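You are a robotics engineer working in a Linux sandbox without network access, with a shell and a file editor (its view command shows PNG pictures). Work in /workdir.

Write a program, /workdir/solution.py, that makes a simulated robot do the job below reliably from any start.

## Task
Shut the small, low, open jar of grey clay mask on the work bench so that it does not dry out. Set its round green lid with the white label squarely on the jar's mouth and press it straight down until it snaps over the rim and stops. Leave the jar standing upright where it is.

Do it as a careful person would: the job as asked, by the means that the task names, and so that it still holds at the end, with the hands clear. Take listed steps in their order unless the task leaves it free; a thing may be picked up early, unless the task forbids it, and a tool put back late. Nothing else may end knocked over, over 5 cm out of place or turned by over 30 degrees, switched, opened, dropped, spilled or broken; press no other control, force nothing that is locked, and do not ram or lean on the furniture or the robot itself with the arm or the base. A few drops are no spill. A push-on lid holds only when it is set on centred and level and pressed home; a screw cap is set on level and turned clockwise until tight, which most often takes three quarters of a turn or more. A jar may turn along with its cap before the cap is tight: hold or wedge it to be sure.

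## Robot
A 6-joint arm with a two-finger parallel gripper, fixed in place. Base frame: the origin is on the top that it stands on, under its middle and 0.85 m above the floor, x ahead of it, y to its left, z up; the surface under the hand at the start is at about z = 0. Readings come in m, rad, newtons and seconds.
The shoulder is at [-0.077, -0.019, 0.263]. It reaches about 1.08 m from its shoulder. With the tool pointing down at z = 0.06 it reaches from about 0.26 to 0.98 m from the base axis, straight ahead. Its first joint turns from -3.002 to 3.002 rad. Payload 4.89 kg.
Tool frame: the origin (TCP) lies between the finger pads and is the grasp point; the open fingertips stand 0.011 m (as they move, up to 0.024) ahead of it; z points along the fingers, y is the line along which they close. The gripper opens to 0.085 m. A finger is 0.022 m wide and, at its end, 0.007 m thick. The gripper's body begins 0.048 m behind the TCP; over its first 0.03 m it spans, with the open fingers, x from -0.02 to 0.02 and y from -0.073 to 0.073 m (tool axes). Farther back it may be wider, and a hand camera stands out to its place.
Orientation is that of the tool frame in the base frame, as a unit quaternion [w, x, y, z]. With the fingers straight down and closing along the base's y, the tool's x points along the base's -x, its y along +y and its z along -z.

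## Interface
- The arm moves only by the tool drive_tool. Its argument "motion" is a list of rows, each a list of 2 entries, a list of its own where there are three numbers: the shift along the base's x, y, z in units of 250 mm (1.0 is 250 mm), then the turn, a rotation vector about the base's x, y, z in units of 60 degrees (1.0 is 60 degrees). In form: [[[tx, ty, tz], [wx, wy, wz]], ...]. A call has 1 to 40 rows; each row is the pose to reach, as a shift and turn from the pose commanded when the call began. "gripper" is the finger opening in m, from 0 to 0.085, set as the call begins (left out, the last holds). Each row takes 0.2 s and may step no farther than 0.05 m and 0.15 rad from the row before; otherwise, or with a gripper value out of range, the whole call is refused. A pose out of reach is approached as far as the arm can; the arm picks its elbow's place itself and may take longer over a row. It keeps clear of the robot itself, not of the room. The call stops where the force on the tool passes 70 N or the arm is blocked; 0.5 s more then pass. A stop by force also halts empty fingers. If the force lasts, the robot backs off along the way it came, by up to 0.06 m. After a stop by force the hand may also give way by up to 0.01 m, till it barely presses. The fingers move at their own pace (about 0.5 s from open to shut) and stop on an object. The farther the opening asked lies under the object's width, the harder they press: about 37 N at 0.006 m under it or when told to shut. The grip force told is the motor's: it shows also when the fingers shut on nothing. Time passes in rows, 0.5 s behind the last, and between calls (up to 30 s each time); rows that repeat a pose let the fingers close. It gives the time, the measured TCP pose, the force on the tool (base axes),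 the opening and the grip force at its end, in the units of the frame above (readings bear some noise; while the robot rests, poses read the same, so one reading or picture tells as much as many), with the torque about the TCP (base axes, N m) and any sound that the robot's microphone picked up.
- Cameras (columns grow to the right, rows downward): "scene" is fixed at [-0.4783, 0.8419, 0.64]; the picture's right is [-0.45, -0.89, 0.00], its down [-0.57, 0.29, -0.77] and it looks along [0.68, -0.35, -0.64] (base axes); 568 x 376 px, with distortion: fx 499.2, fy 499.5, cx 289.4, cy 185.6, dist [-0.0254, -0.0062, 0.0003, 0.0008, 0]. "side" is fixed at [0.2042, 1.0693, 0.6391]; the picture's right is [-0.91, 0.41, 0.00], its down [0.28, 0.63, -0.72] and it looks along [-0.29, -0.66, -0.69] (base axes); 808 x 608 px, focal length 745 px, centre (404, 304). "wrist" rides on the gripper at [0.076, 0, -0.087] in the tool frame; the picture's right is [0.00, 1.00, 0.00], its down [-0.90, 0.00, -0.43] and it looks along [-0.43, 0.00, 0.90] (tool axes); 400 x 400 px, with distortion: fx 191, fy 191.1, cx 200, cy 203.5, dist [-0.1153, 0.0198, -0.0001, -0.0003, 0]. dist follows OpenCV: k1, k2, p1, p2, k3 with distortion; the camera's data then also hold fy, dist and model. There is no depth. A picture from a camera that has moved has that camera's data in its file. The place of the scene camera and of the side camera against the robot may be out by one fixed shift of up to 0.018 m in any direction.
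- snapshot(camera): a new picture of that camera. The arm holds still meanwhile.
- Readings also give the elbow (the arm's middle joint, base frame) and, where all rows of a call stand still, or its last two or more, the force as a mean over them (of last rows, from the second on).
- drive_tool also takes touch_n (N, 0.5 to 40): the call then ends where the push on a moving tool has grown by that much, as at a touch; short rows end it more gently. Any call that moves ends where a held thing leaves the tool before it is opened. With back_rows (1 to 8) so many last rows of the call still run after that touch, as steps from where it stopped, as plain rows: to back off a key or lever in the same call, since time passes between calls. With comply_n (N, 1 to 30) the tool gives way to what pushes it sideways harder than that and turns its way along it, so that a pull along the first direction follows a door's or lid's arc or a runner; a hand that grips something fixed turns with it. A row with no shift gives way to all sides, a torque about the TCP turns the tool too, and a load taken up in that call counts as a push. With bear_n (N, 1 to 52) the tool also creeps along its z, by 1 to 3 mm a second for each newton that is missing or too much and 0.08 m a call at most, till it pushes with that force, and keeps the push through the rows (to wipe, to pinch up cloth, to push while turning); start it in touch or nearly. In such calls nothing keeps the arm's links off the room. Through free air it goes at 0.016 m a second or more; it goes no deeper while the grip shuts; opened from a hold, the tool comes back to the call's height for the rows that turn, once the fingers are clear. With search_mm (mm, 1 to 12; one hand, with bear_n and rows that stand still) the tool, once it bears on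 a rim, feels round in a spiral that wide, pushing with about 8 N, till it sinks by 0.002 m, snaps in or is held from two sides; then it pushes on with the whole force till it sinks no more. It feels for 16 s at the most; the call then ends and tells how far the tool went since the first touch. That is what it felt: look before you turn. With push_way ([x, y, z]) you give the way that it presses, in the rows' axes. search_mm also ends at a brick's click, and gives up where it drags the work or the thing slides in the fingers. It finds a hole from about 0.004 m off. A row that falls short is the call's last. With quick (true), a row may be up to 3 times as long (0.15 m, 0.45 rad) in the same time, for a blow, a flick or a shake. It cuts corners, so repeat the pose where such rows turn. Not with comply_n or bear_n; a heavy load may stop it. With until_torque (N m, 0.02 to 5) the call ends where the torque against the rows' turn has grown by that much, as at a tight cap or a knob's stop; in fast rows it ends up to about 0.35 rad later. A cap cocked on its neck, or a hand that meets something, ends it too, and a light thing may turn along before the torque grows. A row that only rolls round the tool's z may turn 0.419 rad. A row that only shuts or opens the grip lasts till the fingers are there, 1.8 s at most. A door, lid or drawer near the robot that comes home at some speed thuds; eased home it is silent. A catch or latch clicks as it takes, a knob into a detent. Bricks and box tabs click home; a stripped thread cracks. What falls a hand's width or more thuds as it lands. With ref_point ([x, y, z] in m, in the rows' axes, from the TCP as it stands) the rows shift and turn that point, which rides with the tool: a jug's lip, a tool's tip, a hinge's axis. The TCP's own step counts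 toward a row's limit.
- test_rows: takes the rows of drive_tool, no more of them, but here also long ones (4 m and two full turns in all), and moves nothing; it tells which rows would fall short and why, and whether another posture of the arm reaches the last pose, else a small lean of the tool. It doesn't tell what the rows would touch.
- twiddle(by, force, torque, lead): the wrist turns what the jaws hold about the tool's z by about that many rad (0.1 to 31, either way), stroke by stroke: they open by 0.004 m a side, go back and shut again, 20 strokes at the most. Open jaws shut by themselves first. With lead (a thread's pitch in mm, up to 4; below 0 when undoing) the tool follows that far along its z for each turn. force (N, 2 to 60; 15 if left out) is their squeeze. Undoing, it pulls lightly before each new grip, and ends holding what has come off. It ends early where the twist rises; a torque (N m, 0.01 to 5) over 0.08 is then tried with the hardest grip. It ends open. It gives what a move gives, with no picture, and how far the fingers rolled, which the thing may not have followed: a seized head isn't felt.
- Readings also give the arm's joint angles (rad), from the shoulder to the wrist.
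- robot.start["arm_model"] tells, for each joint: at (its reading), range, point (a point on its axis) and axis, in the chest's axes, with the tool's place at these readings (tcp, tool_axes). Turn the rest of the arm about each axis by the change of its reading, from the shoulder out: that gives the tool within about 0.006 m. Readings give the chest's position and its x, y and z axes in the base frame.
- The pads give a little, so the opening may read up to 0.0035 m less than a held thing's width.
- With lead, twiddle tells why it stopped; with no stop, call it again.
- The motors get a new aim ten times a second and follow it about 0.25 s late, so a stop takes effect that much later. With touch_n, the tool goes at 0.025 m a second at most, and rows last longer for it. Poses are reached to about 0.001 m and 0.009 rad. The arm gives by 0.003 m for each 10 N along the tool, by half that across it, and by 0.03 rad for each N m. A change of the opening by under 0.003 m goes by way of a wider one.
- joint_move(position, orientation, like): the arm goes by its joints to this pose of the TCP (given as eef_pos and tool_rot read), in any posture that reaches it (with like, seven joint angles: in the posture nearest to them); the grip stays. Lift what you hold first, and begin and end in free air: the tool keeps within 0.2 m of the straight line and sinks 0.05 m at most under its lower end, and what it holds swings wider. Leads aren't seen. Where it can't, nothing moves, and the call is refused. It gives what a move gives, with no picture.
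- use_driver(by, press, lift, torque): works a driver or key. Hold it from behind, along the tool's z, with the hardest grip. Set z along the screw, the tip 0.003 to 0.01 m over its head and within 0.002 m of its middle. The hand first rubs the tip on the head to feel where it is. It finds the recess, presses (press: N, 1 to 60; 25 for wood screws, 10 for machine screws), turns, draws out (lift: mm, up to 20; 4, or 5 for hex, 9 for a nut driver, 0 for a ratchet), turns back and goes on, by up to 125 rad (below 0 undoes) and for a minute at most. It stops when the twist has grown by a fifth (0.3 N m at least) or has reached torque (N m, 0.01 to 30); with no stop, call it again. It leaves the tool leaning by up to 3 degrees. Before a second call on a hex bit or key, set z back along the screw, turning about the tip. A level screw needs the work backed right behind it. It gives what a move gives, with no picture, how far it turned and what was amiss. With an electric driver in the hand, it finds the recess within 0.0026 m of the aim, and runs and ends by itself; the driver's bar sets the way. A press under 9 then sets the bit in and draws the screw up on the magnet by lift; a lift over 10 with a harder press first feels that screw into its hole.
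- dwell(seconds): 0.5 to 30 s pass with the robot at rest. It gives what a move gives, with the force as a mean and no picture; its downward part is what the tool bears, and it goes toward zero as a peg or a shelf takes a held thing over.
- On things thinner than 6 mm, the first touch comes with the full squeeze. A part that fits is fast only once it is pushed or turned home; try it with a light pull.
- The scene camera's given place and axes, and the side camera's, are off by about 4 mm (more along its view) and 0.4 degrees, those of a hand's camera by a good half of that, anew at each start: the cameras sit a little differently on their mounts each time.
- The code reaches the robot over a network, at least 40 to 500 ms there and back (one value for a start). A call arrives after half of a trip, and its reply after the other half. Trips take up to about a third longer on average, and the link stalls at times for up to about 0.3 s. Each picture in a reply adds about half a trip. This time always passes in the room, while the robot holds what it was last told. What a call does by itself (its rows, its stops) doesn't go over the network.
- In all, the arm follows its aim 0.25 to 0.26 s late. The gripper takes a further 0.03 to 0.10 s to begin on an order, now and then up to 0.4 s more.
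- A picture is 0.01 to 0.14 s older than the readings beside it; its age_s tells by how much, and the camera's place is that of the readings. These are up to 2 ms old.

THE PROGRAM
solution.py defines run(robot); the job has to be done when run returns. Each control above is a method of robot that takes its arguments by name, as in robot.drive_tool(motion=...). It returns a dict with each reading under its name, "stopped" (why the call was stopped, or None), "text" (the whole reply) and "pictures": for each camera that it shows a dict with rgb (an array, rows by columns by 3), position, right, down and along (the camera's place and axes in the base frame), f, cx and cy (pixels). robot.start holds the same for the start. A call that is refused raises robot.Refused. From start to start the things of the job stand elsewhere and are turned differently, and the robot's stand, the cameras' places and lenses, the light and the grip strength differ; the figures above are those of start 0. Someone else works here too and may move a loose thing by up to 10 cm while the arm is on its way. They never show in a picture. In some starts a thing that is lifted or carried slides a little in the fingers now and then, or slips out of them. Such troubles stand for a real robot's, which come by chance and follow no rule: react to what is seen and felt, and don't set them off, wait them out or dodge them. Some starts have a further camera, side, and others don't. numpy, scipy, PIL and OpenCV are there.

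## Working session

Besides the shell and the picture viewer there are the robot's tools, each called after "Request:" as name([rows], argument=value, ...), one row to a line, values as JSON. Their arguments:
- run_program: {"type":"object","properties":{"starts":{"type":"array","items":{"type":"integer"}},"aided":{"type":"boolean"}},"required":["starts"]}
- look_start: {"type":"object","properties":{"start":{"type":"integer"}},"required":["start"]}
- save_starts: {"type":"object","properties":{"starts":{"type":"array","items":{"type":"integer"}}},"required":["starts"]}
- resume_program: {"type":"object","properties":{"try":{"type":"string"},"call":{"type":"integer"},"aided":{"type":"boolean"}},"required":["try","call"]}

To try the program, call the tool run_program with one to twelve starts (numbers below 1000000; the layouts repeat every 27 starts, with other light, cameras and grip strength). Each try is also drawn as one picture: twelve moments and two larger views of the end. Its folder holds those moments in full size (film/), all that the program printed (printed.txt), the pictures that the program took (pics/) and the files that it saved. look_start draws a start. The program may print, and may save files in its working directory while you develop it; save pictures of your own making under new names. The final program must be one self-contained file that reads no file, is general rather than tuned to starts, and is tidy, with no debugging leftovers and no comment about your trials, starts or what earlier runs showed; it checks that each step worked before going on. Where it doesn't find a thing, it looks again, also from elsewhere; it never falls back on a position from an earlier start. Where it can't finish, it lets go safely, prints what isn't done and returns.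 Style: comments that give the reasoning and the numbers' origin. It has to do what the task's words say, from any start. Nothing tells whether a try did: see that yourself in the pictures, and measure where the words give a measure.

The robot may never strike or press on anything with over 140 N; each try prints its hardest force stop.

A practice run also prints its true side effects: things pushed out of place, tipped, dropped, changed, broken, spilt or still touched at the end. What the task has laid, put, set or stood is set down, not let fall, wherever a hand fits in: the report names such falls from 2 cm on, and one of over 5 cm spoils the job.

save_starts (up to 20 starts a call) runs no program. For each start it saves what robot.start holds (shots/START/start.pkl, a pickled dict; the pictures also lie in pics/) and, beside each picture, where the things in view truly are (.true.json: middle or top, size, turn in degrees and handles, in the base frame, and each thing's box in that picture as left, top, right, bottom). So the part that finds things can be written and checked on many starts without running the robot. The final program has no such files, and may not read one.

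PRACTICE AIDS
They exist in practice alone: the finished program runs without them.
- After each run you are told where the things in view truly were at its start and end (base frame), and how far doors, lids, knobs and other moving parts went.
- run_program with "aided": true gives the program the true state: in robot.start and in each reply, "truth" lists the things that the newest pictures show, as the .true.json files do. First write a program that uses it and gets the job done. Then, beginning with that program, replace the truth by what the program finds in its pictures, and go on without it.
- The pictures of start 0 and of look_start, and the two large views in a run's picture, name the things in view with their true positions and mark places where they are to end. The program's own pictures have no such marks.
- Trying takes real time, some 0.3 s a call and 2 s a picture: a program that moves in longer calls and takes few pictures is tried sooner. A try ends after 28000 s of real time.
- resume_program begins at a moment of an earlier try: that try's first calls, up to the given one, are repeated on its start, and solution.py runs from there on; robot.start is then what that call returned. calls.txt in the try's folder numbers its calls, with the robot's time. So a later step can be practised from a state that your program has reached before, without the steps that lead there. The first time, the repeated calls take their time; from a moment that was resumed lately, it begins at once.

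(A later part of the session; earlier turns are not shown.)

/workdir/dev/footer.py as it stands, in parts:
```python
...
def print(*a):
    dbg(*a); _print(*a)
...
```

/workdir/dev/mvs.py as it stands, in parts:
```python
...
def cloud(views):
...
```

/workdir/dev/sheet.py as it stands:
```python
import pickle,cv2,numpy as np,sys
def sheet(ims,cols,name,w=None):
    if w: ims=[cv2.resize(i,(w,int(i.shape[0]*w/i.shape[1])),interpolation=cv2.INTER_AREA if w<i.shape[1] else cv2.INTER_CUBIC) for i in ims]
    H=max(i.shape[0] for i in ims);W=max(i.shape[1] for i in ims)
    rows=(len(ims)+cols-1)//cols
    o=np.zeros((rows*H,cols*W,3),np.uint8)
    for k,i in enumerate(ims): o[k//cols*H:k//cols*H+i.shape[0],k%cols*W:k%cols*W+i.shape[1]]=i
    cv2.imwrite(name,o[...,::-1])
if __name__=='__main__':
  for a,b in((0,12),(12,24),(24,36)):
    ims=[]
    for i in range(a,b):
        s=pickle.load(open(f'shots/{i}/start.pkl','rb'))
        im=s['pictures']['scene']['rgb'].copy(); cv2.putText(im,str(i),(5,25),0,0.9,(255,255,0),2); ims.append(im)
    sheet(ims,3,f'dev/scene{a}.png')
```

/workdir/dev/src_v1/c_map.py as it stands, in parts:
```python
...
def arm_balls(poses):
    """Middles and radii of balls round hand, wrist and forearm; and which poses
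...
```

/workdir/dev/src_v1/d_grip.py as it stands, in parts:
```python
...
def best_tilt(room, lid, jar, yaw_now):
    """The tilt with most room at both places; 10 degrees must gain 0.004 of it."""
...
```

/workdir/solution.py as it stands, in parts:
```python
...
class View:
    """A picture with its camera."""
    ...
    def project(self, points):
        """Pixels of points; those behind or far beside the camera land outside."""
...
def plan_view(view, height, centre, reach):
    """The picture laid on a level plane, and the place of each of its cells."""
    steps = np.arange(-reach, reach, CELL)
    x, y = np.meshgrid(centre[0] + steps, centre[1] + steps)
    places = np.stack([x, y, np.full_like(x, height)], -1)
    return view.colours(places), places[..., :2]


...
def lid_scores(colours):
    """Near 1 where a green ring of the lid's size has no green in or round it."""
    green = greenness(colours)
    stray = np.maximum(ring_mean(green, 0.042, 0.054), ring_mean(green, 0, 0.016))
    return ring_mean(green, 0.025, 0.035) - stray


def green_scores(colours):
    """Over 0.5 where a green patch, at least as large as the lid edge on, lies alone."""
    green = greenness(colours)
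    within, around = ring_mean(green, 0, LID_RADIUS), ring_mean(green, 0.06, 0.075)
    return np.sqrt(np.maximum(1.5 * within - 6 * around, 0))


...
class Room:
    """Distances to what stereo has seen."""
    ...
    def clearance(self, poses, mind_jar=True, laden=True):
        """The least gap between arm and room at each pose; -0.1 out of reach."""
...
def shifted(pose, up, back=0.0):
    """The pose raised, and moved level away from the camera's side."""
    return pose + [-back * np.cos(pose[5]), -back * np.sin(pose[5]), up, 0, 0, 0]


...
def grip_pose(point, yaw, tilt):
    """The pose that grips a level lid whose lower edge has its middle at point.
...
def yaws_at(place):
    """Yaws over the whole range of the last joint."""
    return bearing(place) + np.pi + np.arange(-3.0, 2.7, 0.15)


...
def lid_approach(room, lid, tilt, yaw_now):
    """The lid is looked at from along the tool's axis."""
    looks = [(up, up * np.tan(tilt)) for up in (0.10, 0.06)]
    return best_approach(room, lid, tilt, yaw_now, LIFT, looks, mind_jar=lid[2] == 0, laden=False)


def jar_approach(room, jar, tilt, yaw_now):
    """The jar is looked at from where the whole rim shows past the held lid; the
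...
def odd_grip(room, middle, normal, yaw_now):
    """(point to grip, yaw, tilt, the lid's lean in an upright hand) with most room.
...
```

```bash
cd /workdir; cut -c1-140 runs/034_start7003/dbg.txt | head -60; python3 - <<'E'
import pickle,numpy as np
L=pickle.load(open('runs/034_start7003/log.pkl','rb'))
for k,e in enumerate(L):
    t=[t for t in (e.get('truth') or []) if t['name']=='lid']
    if 45<=k<=58 or (k>58 and t and e.get('call')=='snapshot'): print(k,e.get('call'),e['args'].get('camera'),e.get('eef_pos'),[(x['centre'],x['tilt']) for x in t])
E
```

```text
 30   mount [ 0.   0.8 -2.7]
 34   tilt 0.0 [0.019 0.767 0.016 0.    0.    5.366]
 34   leg [0.02 0.77 0.12 0.   0.   5.37] 0.075
 45   bench 0.0000 lid z -0.0002 0.0712
 45   held [-0.6 -0.2 16.6] [ 0.1 -0.5]
 46   leg [ 0.07  0.59  0.08  0.1  -0.04  5.08] 0.035
 47   leg [ 0.13  0.42  0.17  0.17 -0.08  4.86] 0.042
 48   leg [ 0.23  0.38  0.23  0.2  -0.1   4.89] 0.034
 49   leg [ 0.31  0.4   0.24  0.17 -0.14  5.06] 0.032
 50    # 50 thud stopped in row 6: the held thing left the tool; the commanded pose is now the measured one
 50 Trouble: the lid has slipped out of the fingers.
 56   leg [ 0.29  0.42  0.3   0.23 -0.1   4.74] 0.034
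 57   leg [ 0.26  0.44  0.32  0.24 -0.09  4.59] 0.033
 58   leg [-0.09  0.73  0.38  0.03 -0.2   3.3 ] 0.035
 87   mount [-0.8 -0.2  0.8]
 91 Trouble: the lid is nowhere to be seen.
 97   leg [-0.17  0.72  0.38  0.05 -0.19  3.4 ] 0.242
126   mount [ 0.6 -0.8 -0.3]
130 Trouble: the lid is nowhere to be seen.
136   leg [-0.02  0.75  0.38  0.01 -0.2   3.2 ] 0.215
165   mount [-0.3  0.8  0.3]
169 Trouble: the lid is nowhere to be seen.
175   leg [-0.09  0.73  0.38  0.03 -0.2   3.3 ] 0.181
204   mount [ 0.3  0.4 -0.6]
208 Trouble: the lid is nowhere to be seen.
214   leg [-0.17  0.72  0.38  0.05 -0.19  3.4 ] 0.248
243   mount [ 0.3  0.1 -0.3]
247   leg [ 0.2   0.48  0.33  0.21 -0.13  4.71] 0.05
248   leg [ 0.31  0.43  0.31  0.31 -0.21  5.39] 0.032
249   leg [ 0.42  0.39  0.18  0.4  -0.31  6.19] 0.033
250   leg [ 0.44  0.36  0.12  0.35 -0.14  6.15] 0.033
251   leg [0.44 0.31 0.11 0.21 0.23 5.95] 0.034
252   leg [0.41 0.33 0.11 0.14 0.32 5.89] 0.012
254 Trouble: the map shows no room for the hand at the lid or at the jar.
256   leg [0.44 0.31 0.1  0.19 0.25 5.84] 0.01
257   leg [ 0.48  0.34  0.12  0.33 -0.08  5.09] 0.032
258   leg [ 0.48  0.37  0.15  0.39 -0.39  4.54] 0.032
259   leg [ 0.3   0.59  0.3   0.25 -0.36  3.7 ] 0.034
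260   leg [-0.02  0.75  0.38  0.01 -0.2   3.2 ] 0.034
289   mount [ 0.  -0.2  0.6]
293 Trouble: the map shows no room for the hand at the lid or at the jar.
295   leg [-0.09  0.73  0.38  0.03 -0.2   3.3 ] 0.183
324   mount [-0.3 -0.8 -0.3]
328 Trouble: the map shows no room for the hand at the lid or at the jar.
330 Not done: the lid is not pressed home on the jar.
45 snapshot wrist None [([0.019, 0.77, 0.005], 0)]
46 drive_tool None [0.0198, 0.7691, 0.0806] [([0.02, 0.769, 0.069], 0)]
47 drive_tool None [0.0718, 0.5945, 0.0846] [([0.072, 0.597, 0.073], 7)]
48 drive_tool None [0.1301, 0.422, 0.1716] [([0.131, 0.425, 0.157], 11)]
49 drive_tool None [0.2257, 0.3763, 0.2345] [([0.227, 0.379, 0.221], 13)]
50 drive_tool None [0.313, 0.4009, 0.2359] [([0.388, 0.348, 0.012], 11)]
51 drive_tool None [0.313, 0.4008, 0.2358] [([0.387, 0.35, 0.005], 0)]
52 drive_tool None [0.313, 0.4009, 0.2359] [([0.387, 0.35, 0.005], 0)]
53 snapshot wrist None [([0.387, 0.35, 0.005], 0)]
54 snapshot scene None [([0.387, 0.35, 0.005], 0)]
55 snapshot wrist None [([0.387, 0.35, 0.005], 0)]
56 snapshot side None [([0.387, 0.35, 0.005], 0)]
57 drive_tool None [0.2903, 0.4211, 0.2999] [([0.387, 0.35, 0.005], 0)]
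58 drive_tool None [0.2599, 0.442, 0.3191] [([0.387, 0.35, 0.005], 0)]
155 snapshot wrist None [([0.52, 0.54, 0.694], 0)]
157 snapshot wrist None [([0.52, 0.54, 0.694], 0)]
159 snapshot wrist None [([0.52, 0.54, 0.694], 0)]
254 snapshot wrist None [([0.387, 0.35, 0.005], 0)]
279 snapshot wrist None [([0.52, 0.54, 0.694], 0)]
281 snapshot wrist None [([0.52, 0.54, 0.694], 0)]
283 snapshot wrist None [([0.52, 0.54, 0.694], 0)]
```

View /workdir/runs/034_start7003/film.png

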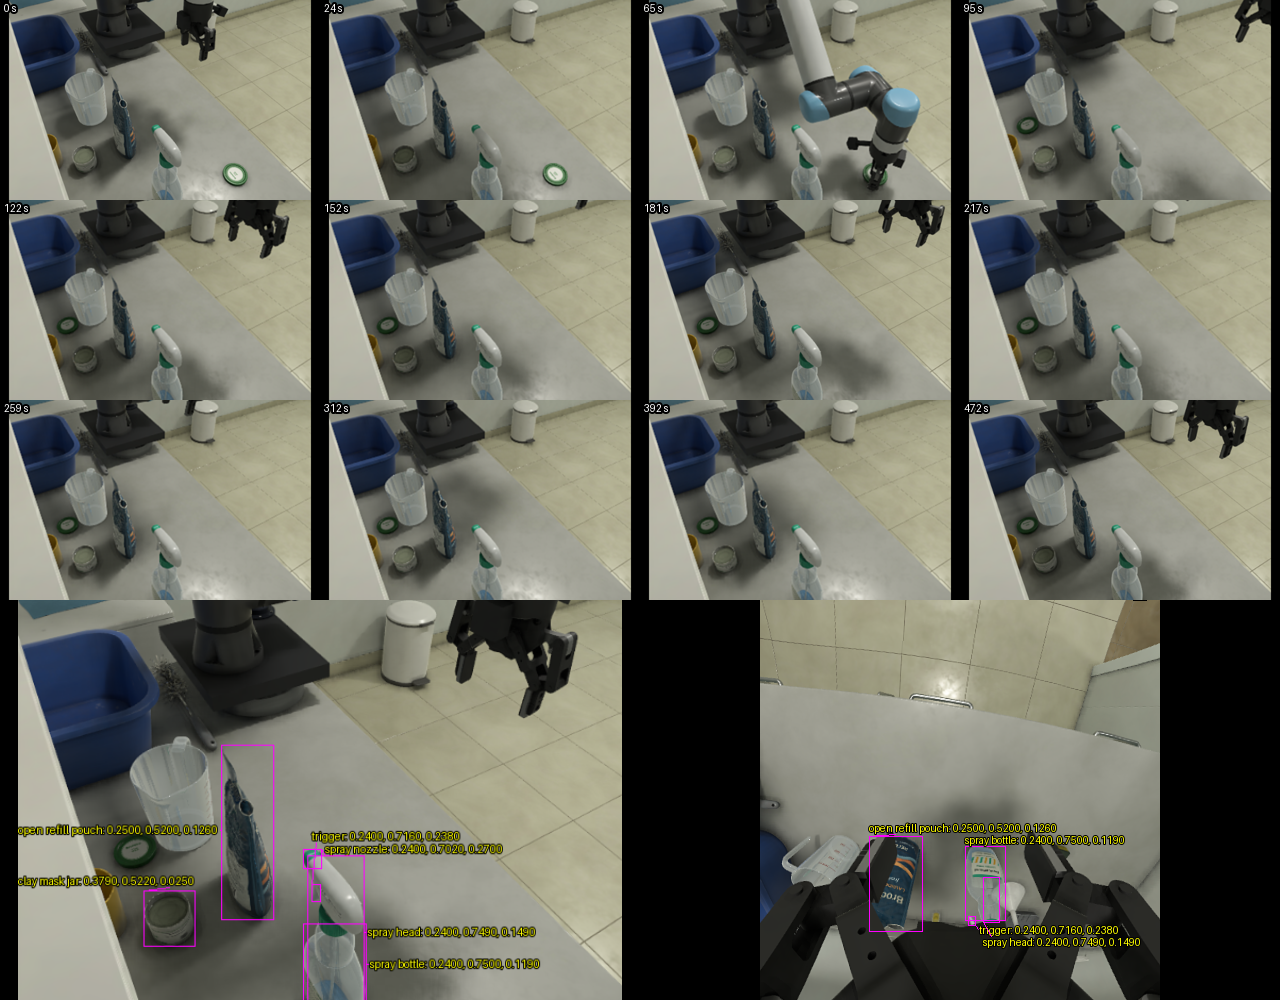

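```bash
cd /workdir && cp solution.py dev/cur.py && python3 - <<'E'
import pickle,numpy as np,sys,cv2
sys.path.insert(0,'dev')
import cur as S
from sheet import sheet
S.dbg=lambda *a:None
L=pickle.load(open('runs/034_start7003/log.pkl','rb'))
ims=[]
for k in (53,54,56,254):
    e=L[k]; cam=e['args']['camera']; v=S.View(e['pictures'][cam],cam=='wrist')
    im=e['pictures'][cam]['rgb'].copy()
    p=v.project(np.array([[0.387,0.35,0.01]]))[0]
    cv2.circle(im,tuple(int(x) for x in p),30,(255,0,255),1); ims.append(im)
    c,pl=S.plan_view(v,0.01,(0.387,0.35),0.1)
    print(k,cam,S.lid_scores(c).max().round(2),S.green_scores(c).max().round(2), c[25+7,25], c[25,25+7],c[25-7,25],c[25,25-7])
sheet(ims,2,'dev/c.png',w=700)
pts,eye,lids,jars=pickle.load(open('runs/034_start7003/cloud.pkl','rb'))
print(lids[-2:],jars[-1])
room=S.Room(pts,eye,lids,jars)
for t in (-30,-20,-10,0,10,20,30,45):
    a=S.lid_approach(room,lids[-1],np.radians(t),5.0); b=S.jar_approach(room,jars[-1],np.radians(t),5.0)
    best=max((room.clearance(np.linspace(S.grip_pose(lids[-1],y,np.radians(t)),S.shifted(S.grip_pose(lids[-1],y,np.radians(t)),0.065),5),laden=False).min(),y) for y in S.yaws_at(lids[-1]))
    print(t,round(a[0],4),round(b[0],4),np.round(best,3))
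try: print(S.odd_grip(room,lids[-1]+[0,0,0.005],S.UP,5.0))
except Exception as x: print(x)
E
```

```text
53 wrist 0.58 0.74 [18.657227 38.396484 17.563477] [60.257812 76.94531  59.257812] [25.68457  46.435547 24.68457 ] [191.09766 196.33398 185.99023]
54 scene 1.0 0.96 [10.181641 19.90039   8.207031] [45.460938 58.304688 41.210938] [87.734375 92.03516  80.03516 ] [49.29785 51.80078 44.4541 ]
56 side 0.01 0.1 [40.041016 67.416016 83.103516] [32.789062 60.101562 75.46484 ] [31.814453 66.97168  85.5332  ] [116.546875 121.921875 113.265625]
254 wrist 0.8 0.84 [40.875 59.75  40.75 ] [72.43848 90.39453 71.55078] [50.960938 67.84375  48.960938] [48.40039  66.012695 47.52539 ]
[array([0.39501559, 0.34064795, 0.        ]), array([0.39476552, 0.34076798, 0.        ])] [0.38560132 0.51006855]
-30 -inf 0.0101 [2.000e-03 5.586e+00]
-20 -inf 0.0103 [0.007 6.336]
-10 -inf 0.015 [-4.000e-03  5.586e+00]
0 -inf 0.0156 [-0.012  5.586]
10 -inf 0.0138 [-0.016  4.086]
20 -inf 0.0176 [-0.01   2.286]
30 -inf 0.0186 [-0.003  2.436]
45 -inf 0.0155 [0.004 2.436]
the map shows no room for the hand where the lid has fallen
```

View /workdir/dev/c.png

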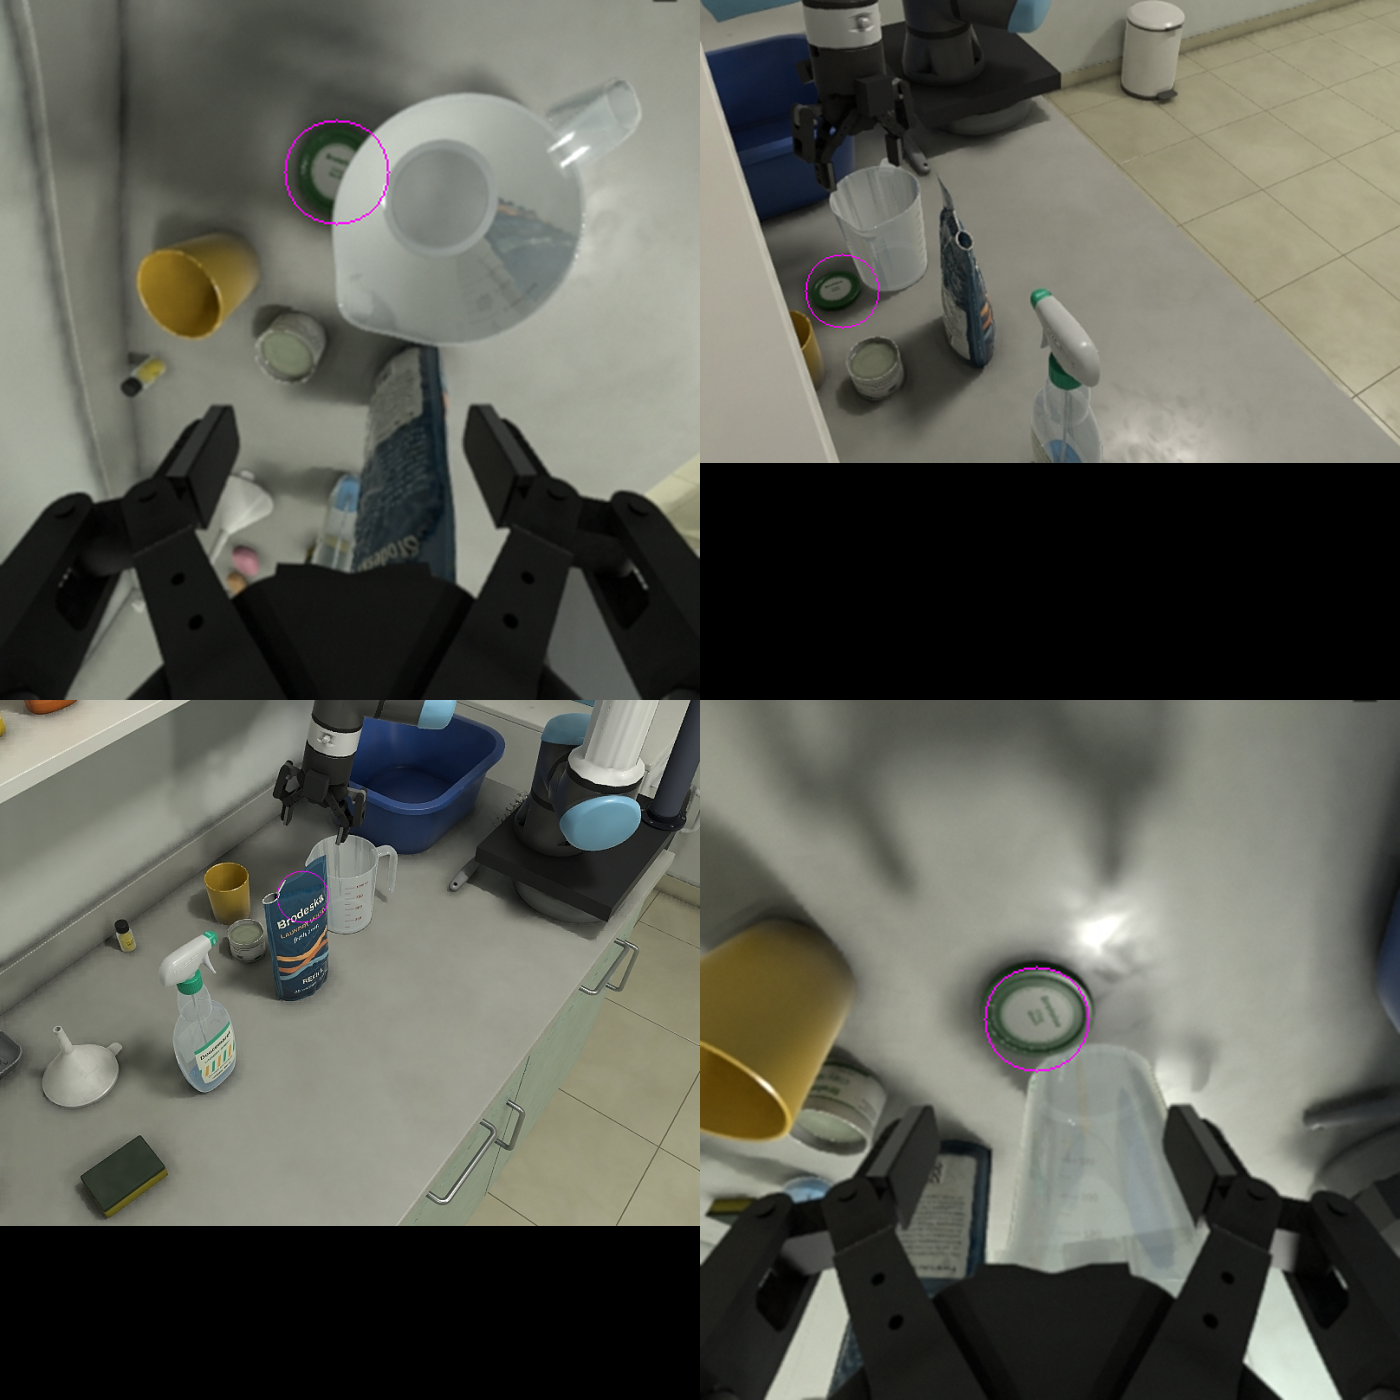

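```bash
cd /workdir && cat > dev/t_slant.py <<'E'
import pickle,numpy as np,sys,cv2
sys.path.insert(0,'dev')
import cur as S
S.dbg=lambda *a:None
pts,eye,lids,jars=pickle.load(open('runs/034_start7003/cloud.pkl','rb'))
lid=np.array([0.387,0.35,0]); lids.append(lid); jars.append(np.array([0.379,0.522]))
room=S.Room(pts,eye,lids,jars)
for t in (-30,-20,-10,0,10,20,30,45,60):
    out=[]
    for slant in (0,1):
        T=np.radians(t)
        best=max((room.clearance(np.linspace(S.grip_pose(lid,y,T),S.shifted(S.grip_pose(lid,y,T),0.065,slant*0.065*np.tan(T)),5),laden=False).min(),y) for y in S.yaws_at(lid))
        out.append(np.round(best,3))
    g,y=max((room.clearance(S.grip_pose(lid,y,T),laden=False)[0],y) for y in S.yaws_at(lid))
    balls,radii,_=S.arm_balls(S.grip_pose(lid,y,T)[None])
    d=S.ndimage.map_coordinates(room.distances,((balls[0]-room.corner)/room.VOXEL).T,order=1)-radii
    d[:4]=1
    print(t,out,round(g,3),round(y,2),d.argmin(),balls[0,d.argmin()].round(3))
im=np.full((700,700,3),255,np.uint8)
p=pts[(pts[:,2]>0.018)&(pts[:,2]<0.36)]; p=p[np.argsort(p[:,2])]
for q in p:
    u,v=int((q[0]-0.1)*1200),int(700-(q[1]-0.1)*1200)
    c=cv2.applyColorMap(np.uint8([[min(q[2]/0.3,1)*255]]),cv2.COLORMAP_JET)[0,0]
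    if 0<=u<700 and 0<=v<700: im[v,u]=c
cv2.circle(im,(int((lid[0]-0.1)*1200),int(700-(lid[1]-0.1)*1200)),43,(0,120,0),2)
cv2.imwrite('dev/c.png',im)
E
python3 dev/t_slant.py
```

```text
-30 [array([-1.000e-03,  5.761e+00]), array([-1.000e-03,  5.761e+00])] 0.002 6.21 44 [0.382 0.148 0.441]
-20 [array([4.000e-03, 5.911e+00]), array([4.000e-03, 5.911e+00])] 0.004 5.91 26 [0.386 0.35  0.136]
-10 [array([-0.009,  5.761]), array([-0.009,  5.761])] -0.009 5.76 26 [0.37  0.36  0.133]
0 [array([-0.019,  5.611]), array([-0.019,  5.611])] -0.019 5.61 26 [0.356 0.375 0.126]
10 [array([-0.02 ,  1.711]), array([-0.022,  3.361])] -0.02 1.71 7 [0.336 0.332 0.079]
20 [array([-0.016,  2.311]), array([-0.016,  2.311])] -0.016 2.31 24 [0.36  0.379 0.14 ]
30 [array([-0.008,  2.461]), array([-0.008,  2.461])] -0.008 2.46 24 [0.374 0.36  0.145]
45 [array([-0.004,  2.461]), array([-0.004,  2.461])] 0.001 2.61 45 [0.388 0.091 0.451]
60 [array([-0.013,  2.461]), array([-0.023,  4.561])] -0.013 2.46 21 [0.545 0.222 0.13 ]
```

View /workdir/dev/c.png

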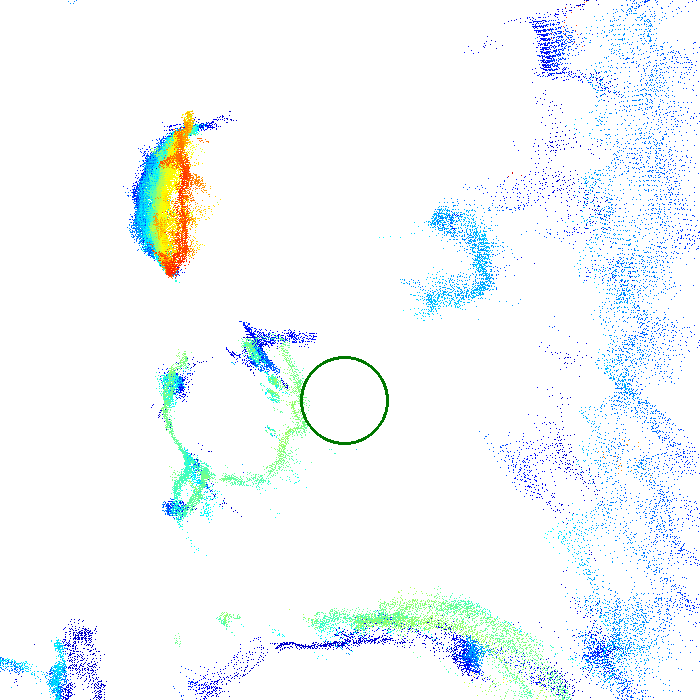

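```bash
cd /workdir && cat > dev/t_fall.py <<'E'
import pickle,numpy as np,sys,glob,re
sys.path.insert(0,'dev')
import cur as S
from multiprocessing import Pool
S.dbg=lambda *a:None
def one(d):
    L=pickle.load(open(d+'/log.pkl','rb'))
    pts,eye,lids,jars=pickle.load(open(d+'/cloud.pkl','rb'))
    path=[]
    for k,e in enumerate(L):
        if e.get('call')=='drive_tool' and ('go_to_jar' in e['stack'] or 'pick_up' in e['stack'] and 'move' in e['stack']):
            p0=[x for x in L[:k] if 'eef_pos' in x][-1]['eef_pos']
            path+= [np.array(p0)+np.array(r[0])*0.25 for r in e['args']['motion']]
        if e.get('call')=='drive_tool' and e['opening']<0.06 and path: return None
        if e.get('call')=='drive_tool' and 'level_over_jar' in e['stack']: break
    if not path: return None
    path=np.array(path)
    # by distance
    s=np.r_[0,np.cumsum(np.linalg.norm(np.diff(path,axis=0),axis=1))]
    q=np.array([np.interp(np.linspace(0,s[-1],16),s,path[:,i]) for i in range(3)]).T
    room=S.Room(pts,eye,lids[:1],jars)
    out=''
    for p in q:
        lid=p*[1,1,0]
        g=S.ndimage.map_coordinates(room.distances,((lid+[0,0,0.01]-room.corner)/room.VOXEL)[:,None],order=1)[0]
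        if np.linalg.norm(lid[:2]-jars[-1])<0.068: out+='j'; continue
        if g<0.03: out+='#'; continue
        try: S.best_tilt(room,lid,jars[-1],4.0); out+='.'
        except S.Trouble:
            try: S.odd_grip(room,lid+[0,0,0.005],S.UP,4.0); out+='o'
            except S.Trouble: out+='X'
    return out,q[:,2].max().round(2)
by={}
for d in sorted(glob.glob('runs/0[23]*_start*')):
    import os
    if os.path.exists(d+'/cloud.pkl') and int(d[5:8])>=20: by.setdefault(int(d.split('start')[1])%27,[]).append(d)
ds=[(k,d) for k in sorted(by) for d in by[k][-3:]]
with Pool(4) as P:
    for (k,d),r in zip(ds,P.map(one,[d for _,d in ds])):
        if r: print(k,d,*r)
E
timeout 550 python3 dev/t_fall.py
```

```text
1 runs/033_start5023 .......oXXX..jjj 0.3
3 runs/020_start2001 ..........jjjjjj 0.11
3 runs/022_start3000 ...........jjjjj 0.12
4 runs/032_start5026 ...............j 0.09
4 runs/033_start5026 ...............j 0.09
4 runs/034_start5026 ..............jj 0.09
5 runs/032_start5027 .............jjj 0.11
5 runs/033_start5027 .............jjj 0.11
5 runs/034_start5027 .............jjj 0.12
6 runs/020_start2004 ...........jjjjj 0.13
6 runs/022_start3003 ...............j 0.09
6 runs/032_start5028 ...............j 0.09
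7 runs/022_start3004 ...............j 0.09
7 runs/033_start5029 ...............j 0.09
7 runs/034_start5029 ...............j 0.1
8 runs/020_start2006 ...............j 0.09
8 runs/022_start3005 ...........jjjjj 0.12
9 runs/034_start6030 .......o##..jjjj 0.32
10 runs/033_start7003 .....###.X.....j 0.21
11 runs/021_start2009 ......jjjjj....j 0.12
11 runs/022_start3008 ........jjjjjjjj 0.11
12 runs/021_start2010 .....j........jj 0.17
12 runs/022_start3009 ............jjjj 0.17
13 runs/021_start2011 .........jjjj..j 0.11
13 runs/022_start3010 ...........jjjjj 0.12
14 runs/021_start2012 ...............j 0.11
15 runs/021_start2013 .....jjjjjjjjjjj 0.11
26 runs/031_start5021 ............jjjj 0.17
26 runs/034_start5021 ............jjjj 0.17
```

```bash
cd /workdir && ls . dev src && cat dev/final.sh && wc -l src/*.py
```

```text
.:
dev
pics
runs
shots
solution.py
src
start0

dev:
base.py
body.py
c.png
cloud1.pkl
cloud10.pkl
cloud17.pkl
cloud4.pkl
cloud7.pkl
cloud9.pkl
collect.py
cur.py
drop.py
ed.py
fakemove.py
final.sh
final_v1.py
footer.py
j.png
looks.py
mk.sh
moved.py
mvs.py
nopush.py
noside.py
offset.py
pp.py
probe_body.py
probe_start.py
pull.py
scene0.png
scene12.png
scene24.png
sheet.py
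src_before_odd
src_before_tidy
src_v1
summ.sh
t2.py
t3.py
t_cal.py
t_fall.py
t_find.py
t_green.py
t_label.py
t_map.py
t_plan.py
t_rim.py
t_room.py
t_room2.py
t_slant.py
t_speck.py
trace.py
truthrim.py
vis.py
w.png

src:
a_head.py
b_vision.py
c_map.py
d_grip.py
e_job.py
cd /workdir; cat src/a_head.py src/b_vision.py src/c_map.py src/d_grip.py src/e_job.py | grep -vE '^\s*dbg\(' > solution.py; python3 -c "import solution" && wc -l solution.py
   52 src/a_head.py
  292 src/b_vision.py
  275 src/c_map.py
  160 src/d_grip.py
  592 src/e_job.py
 1371 total
```

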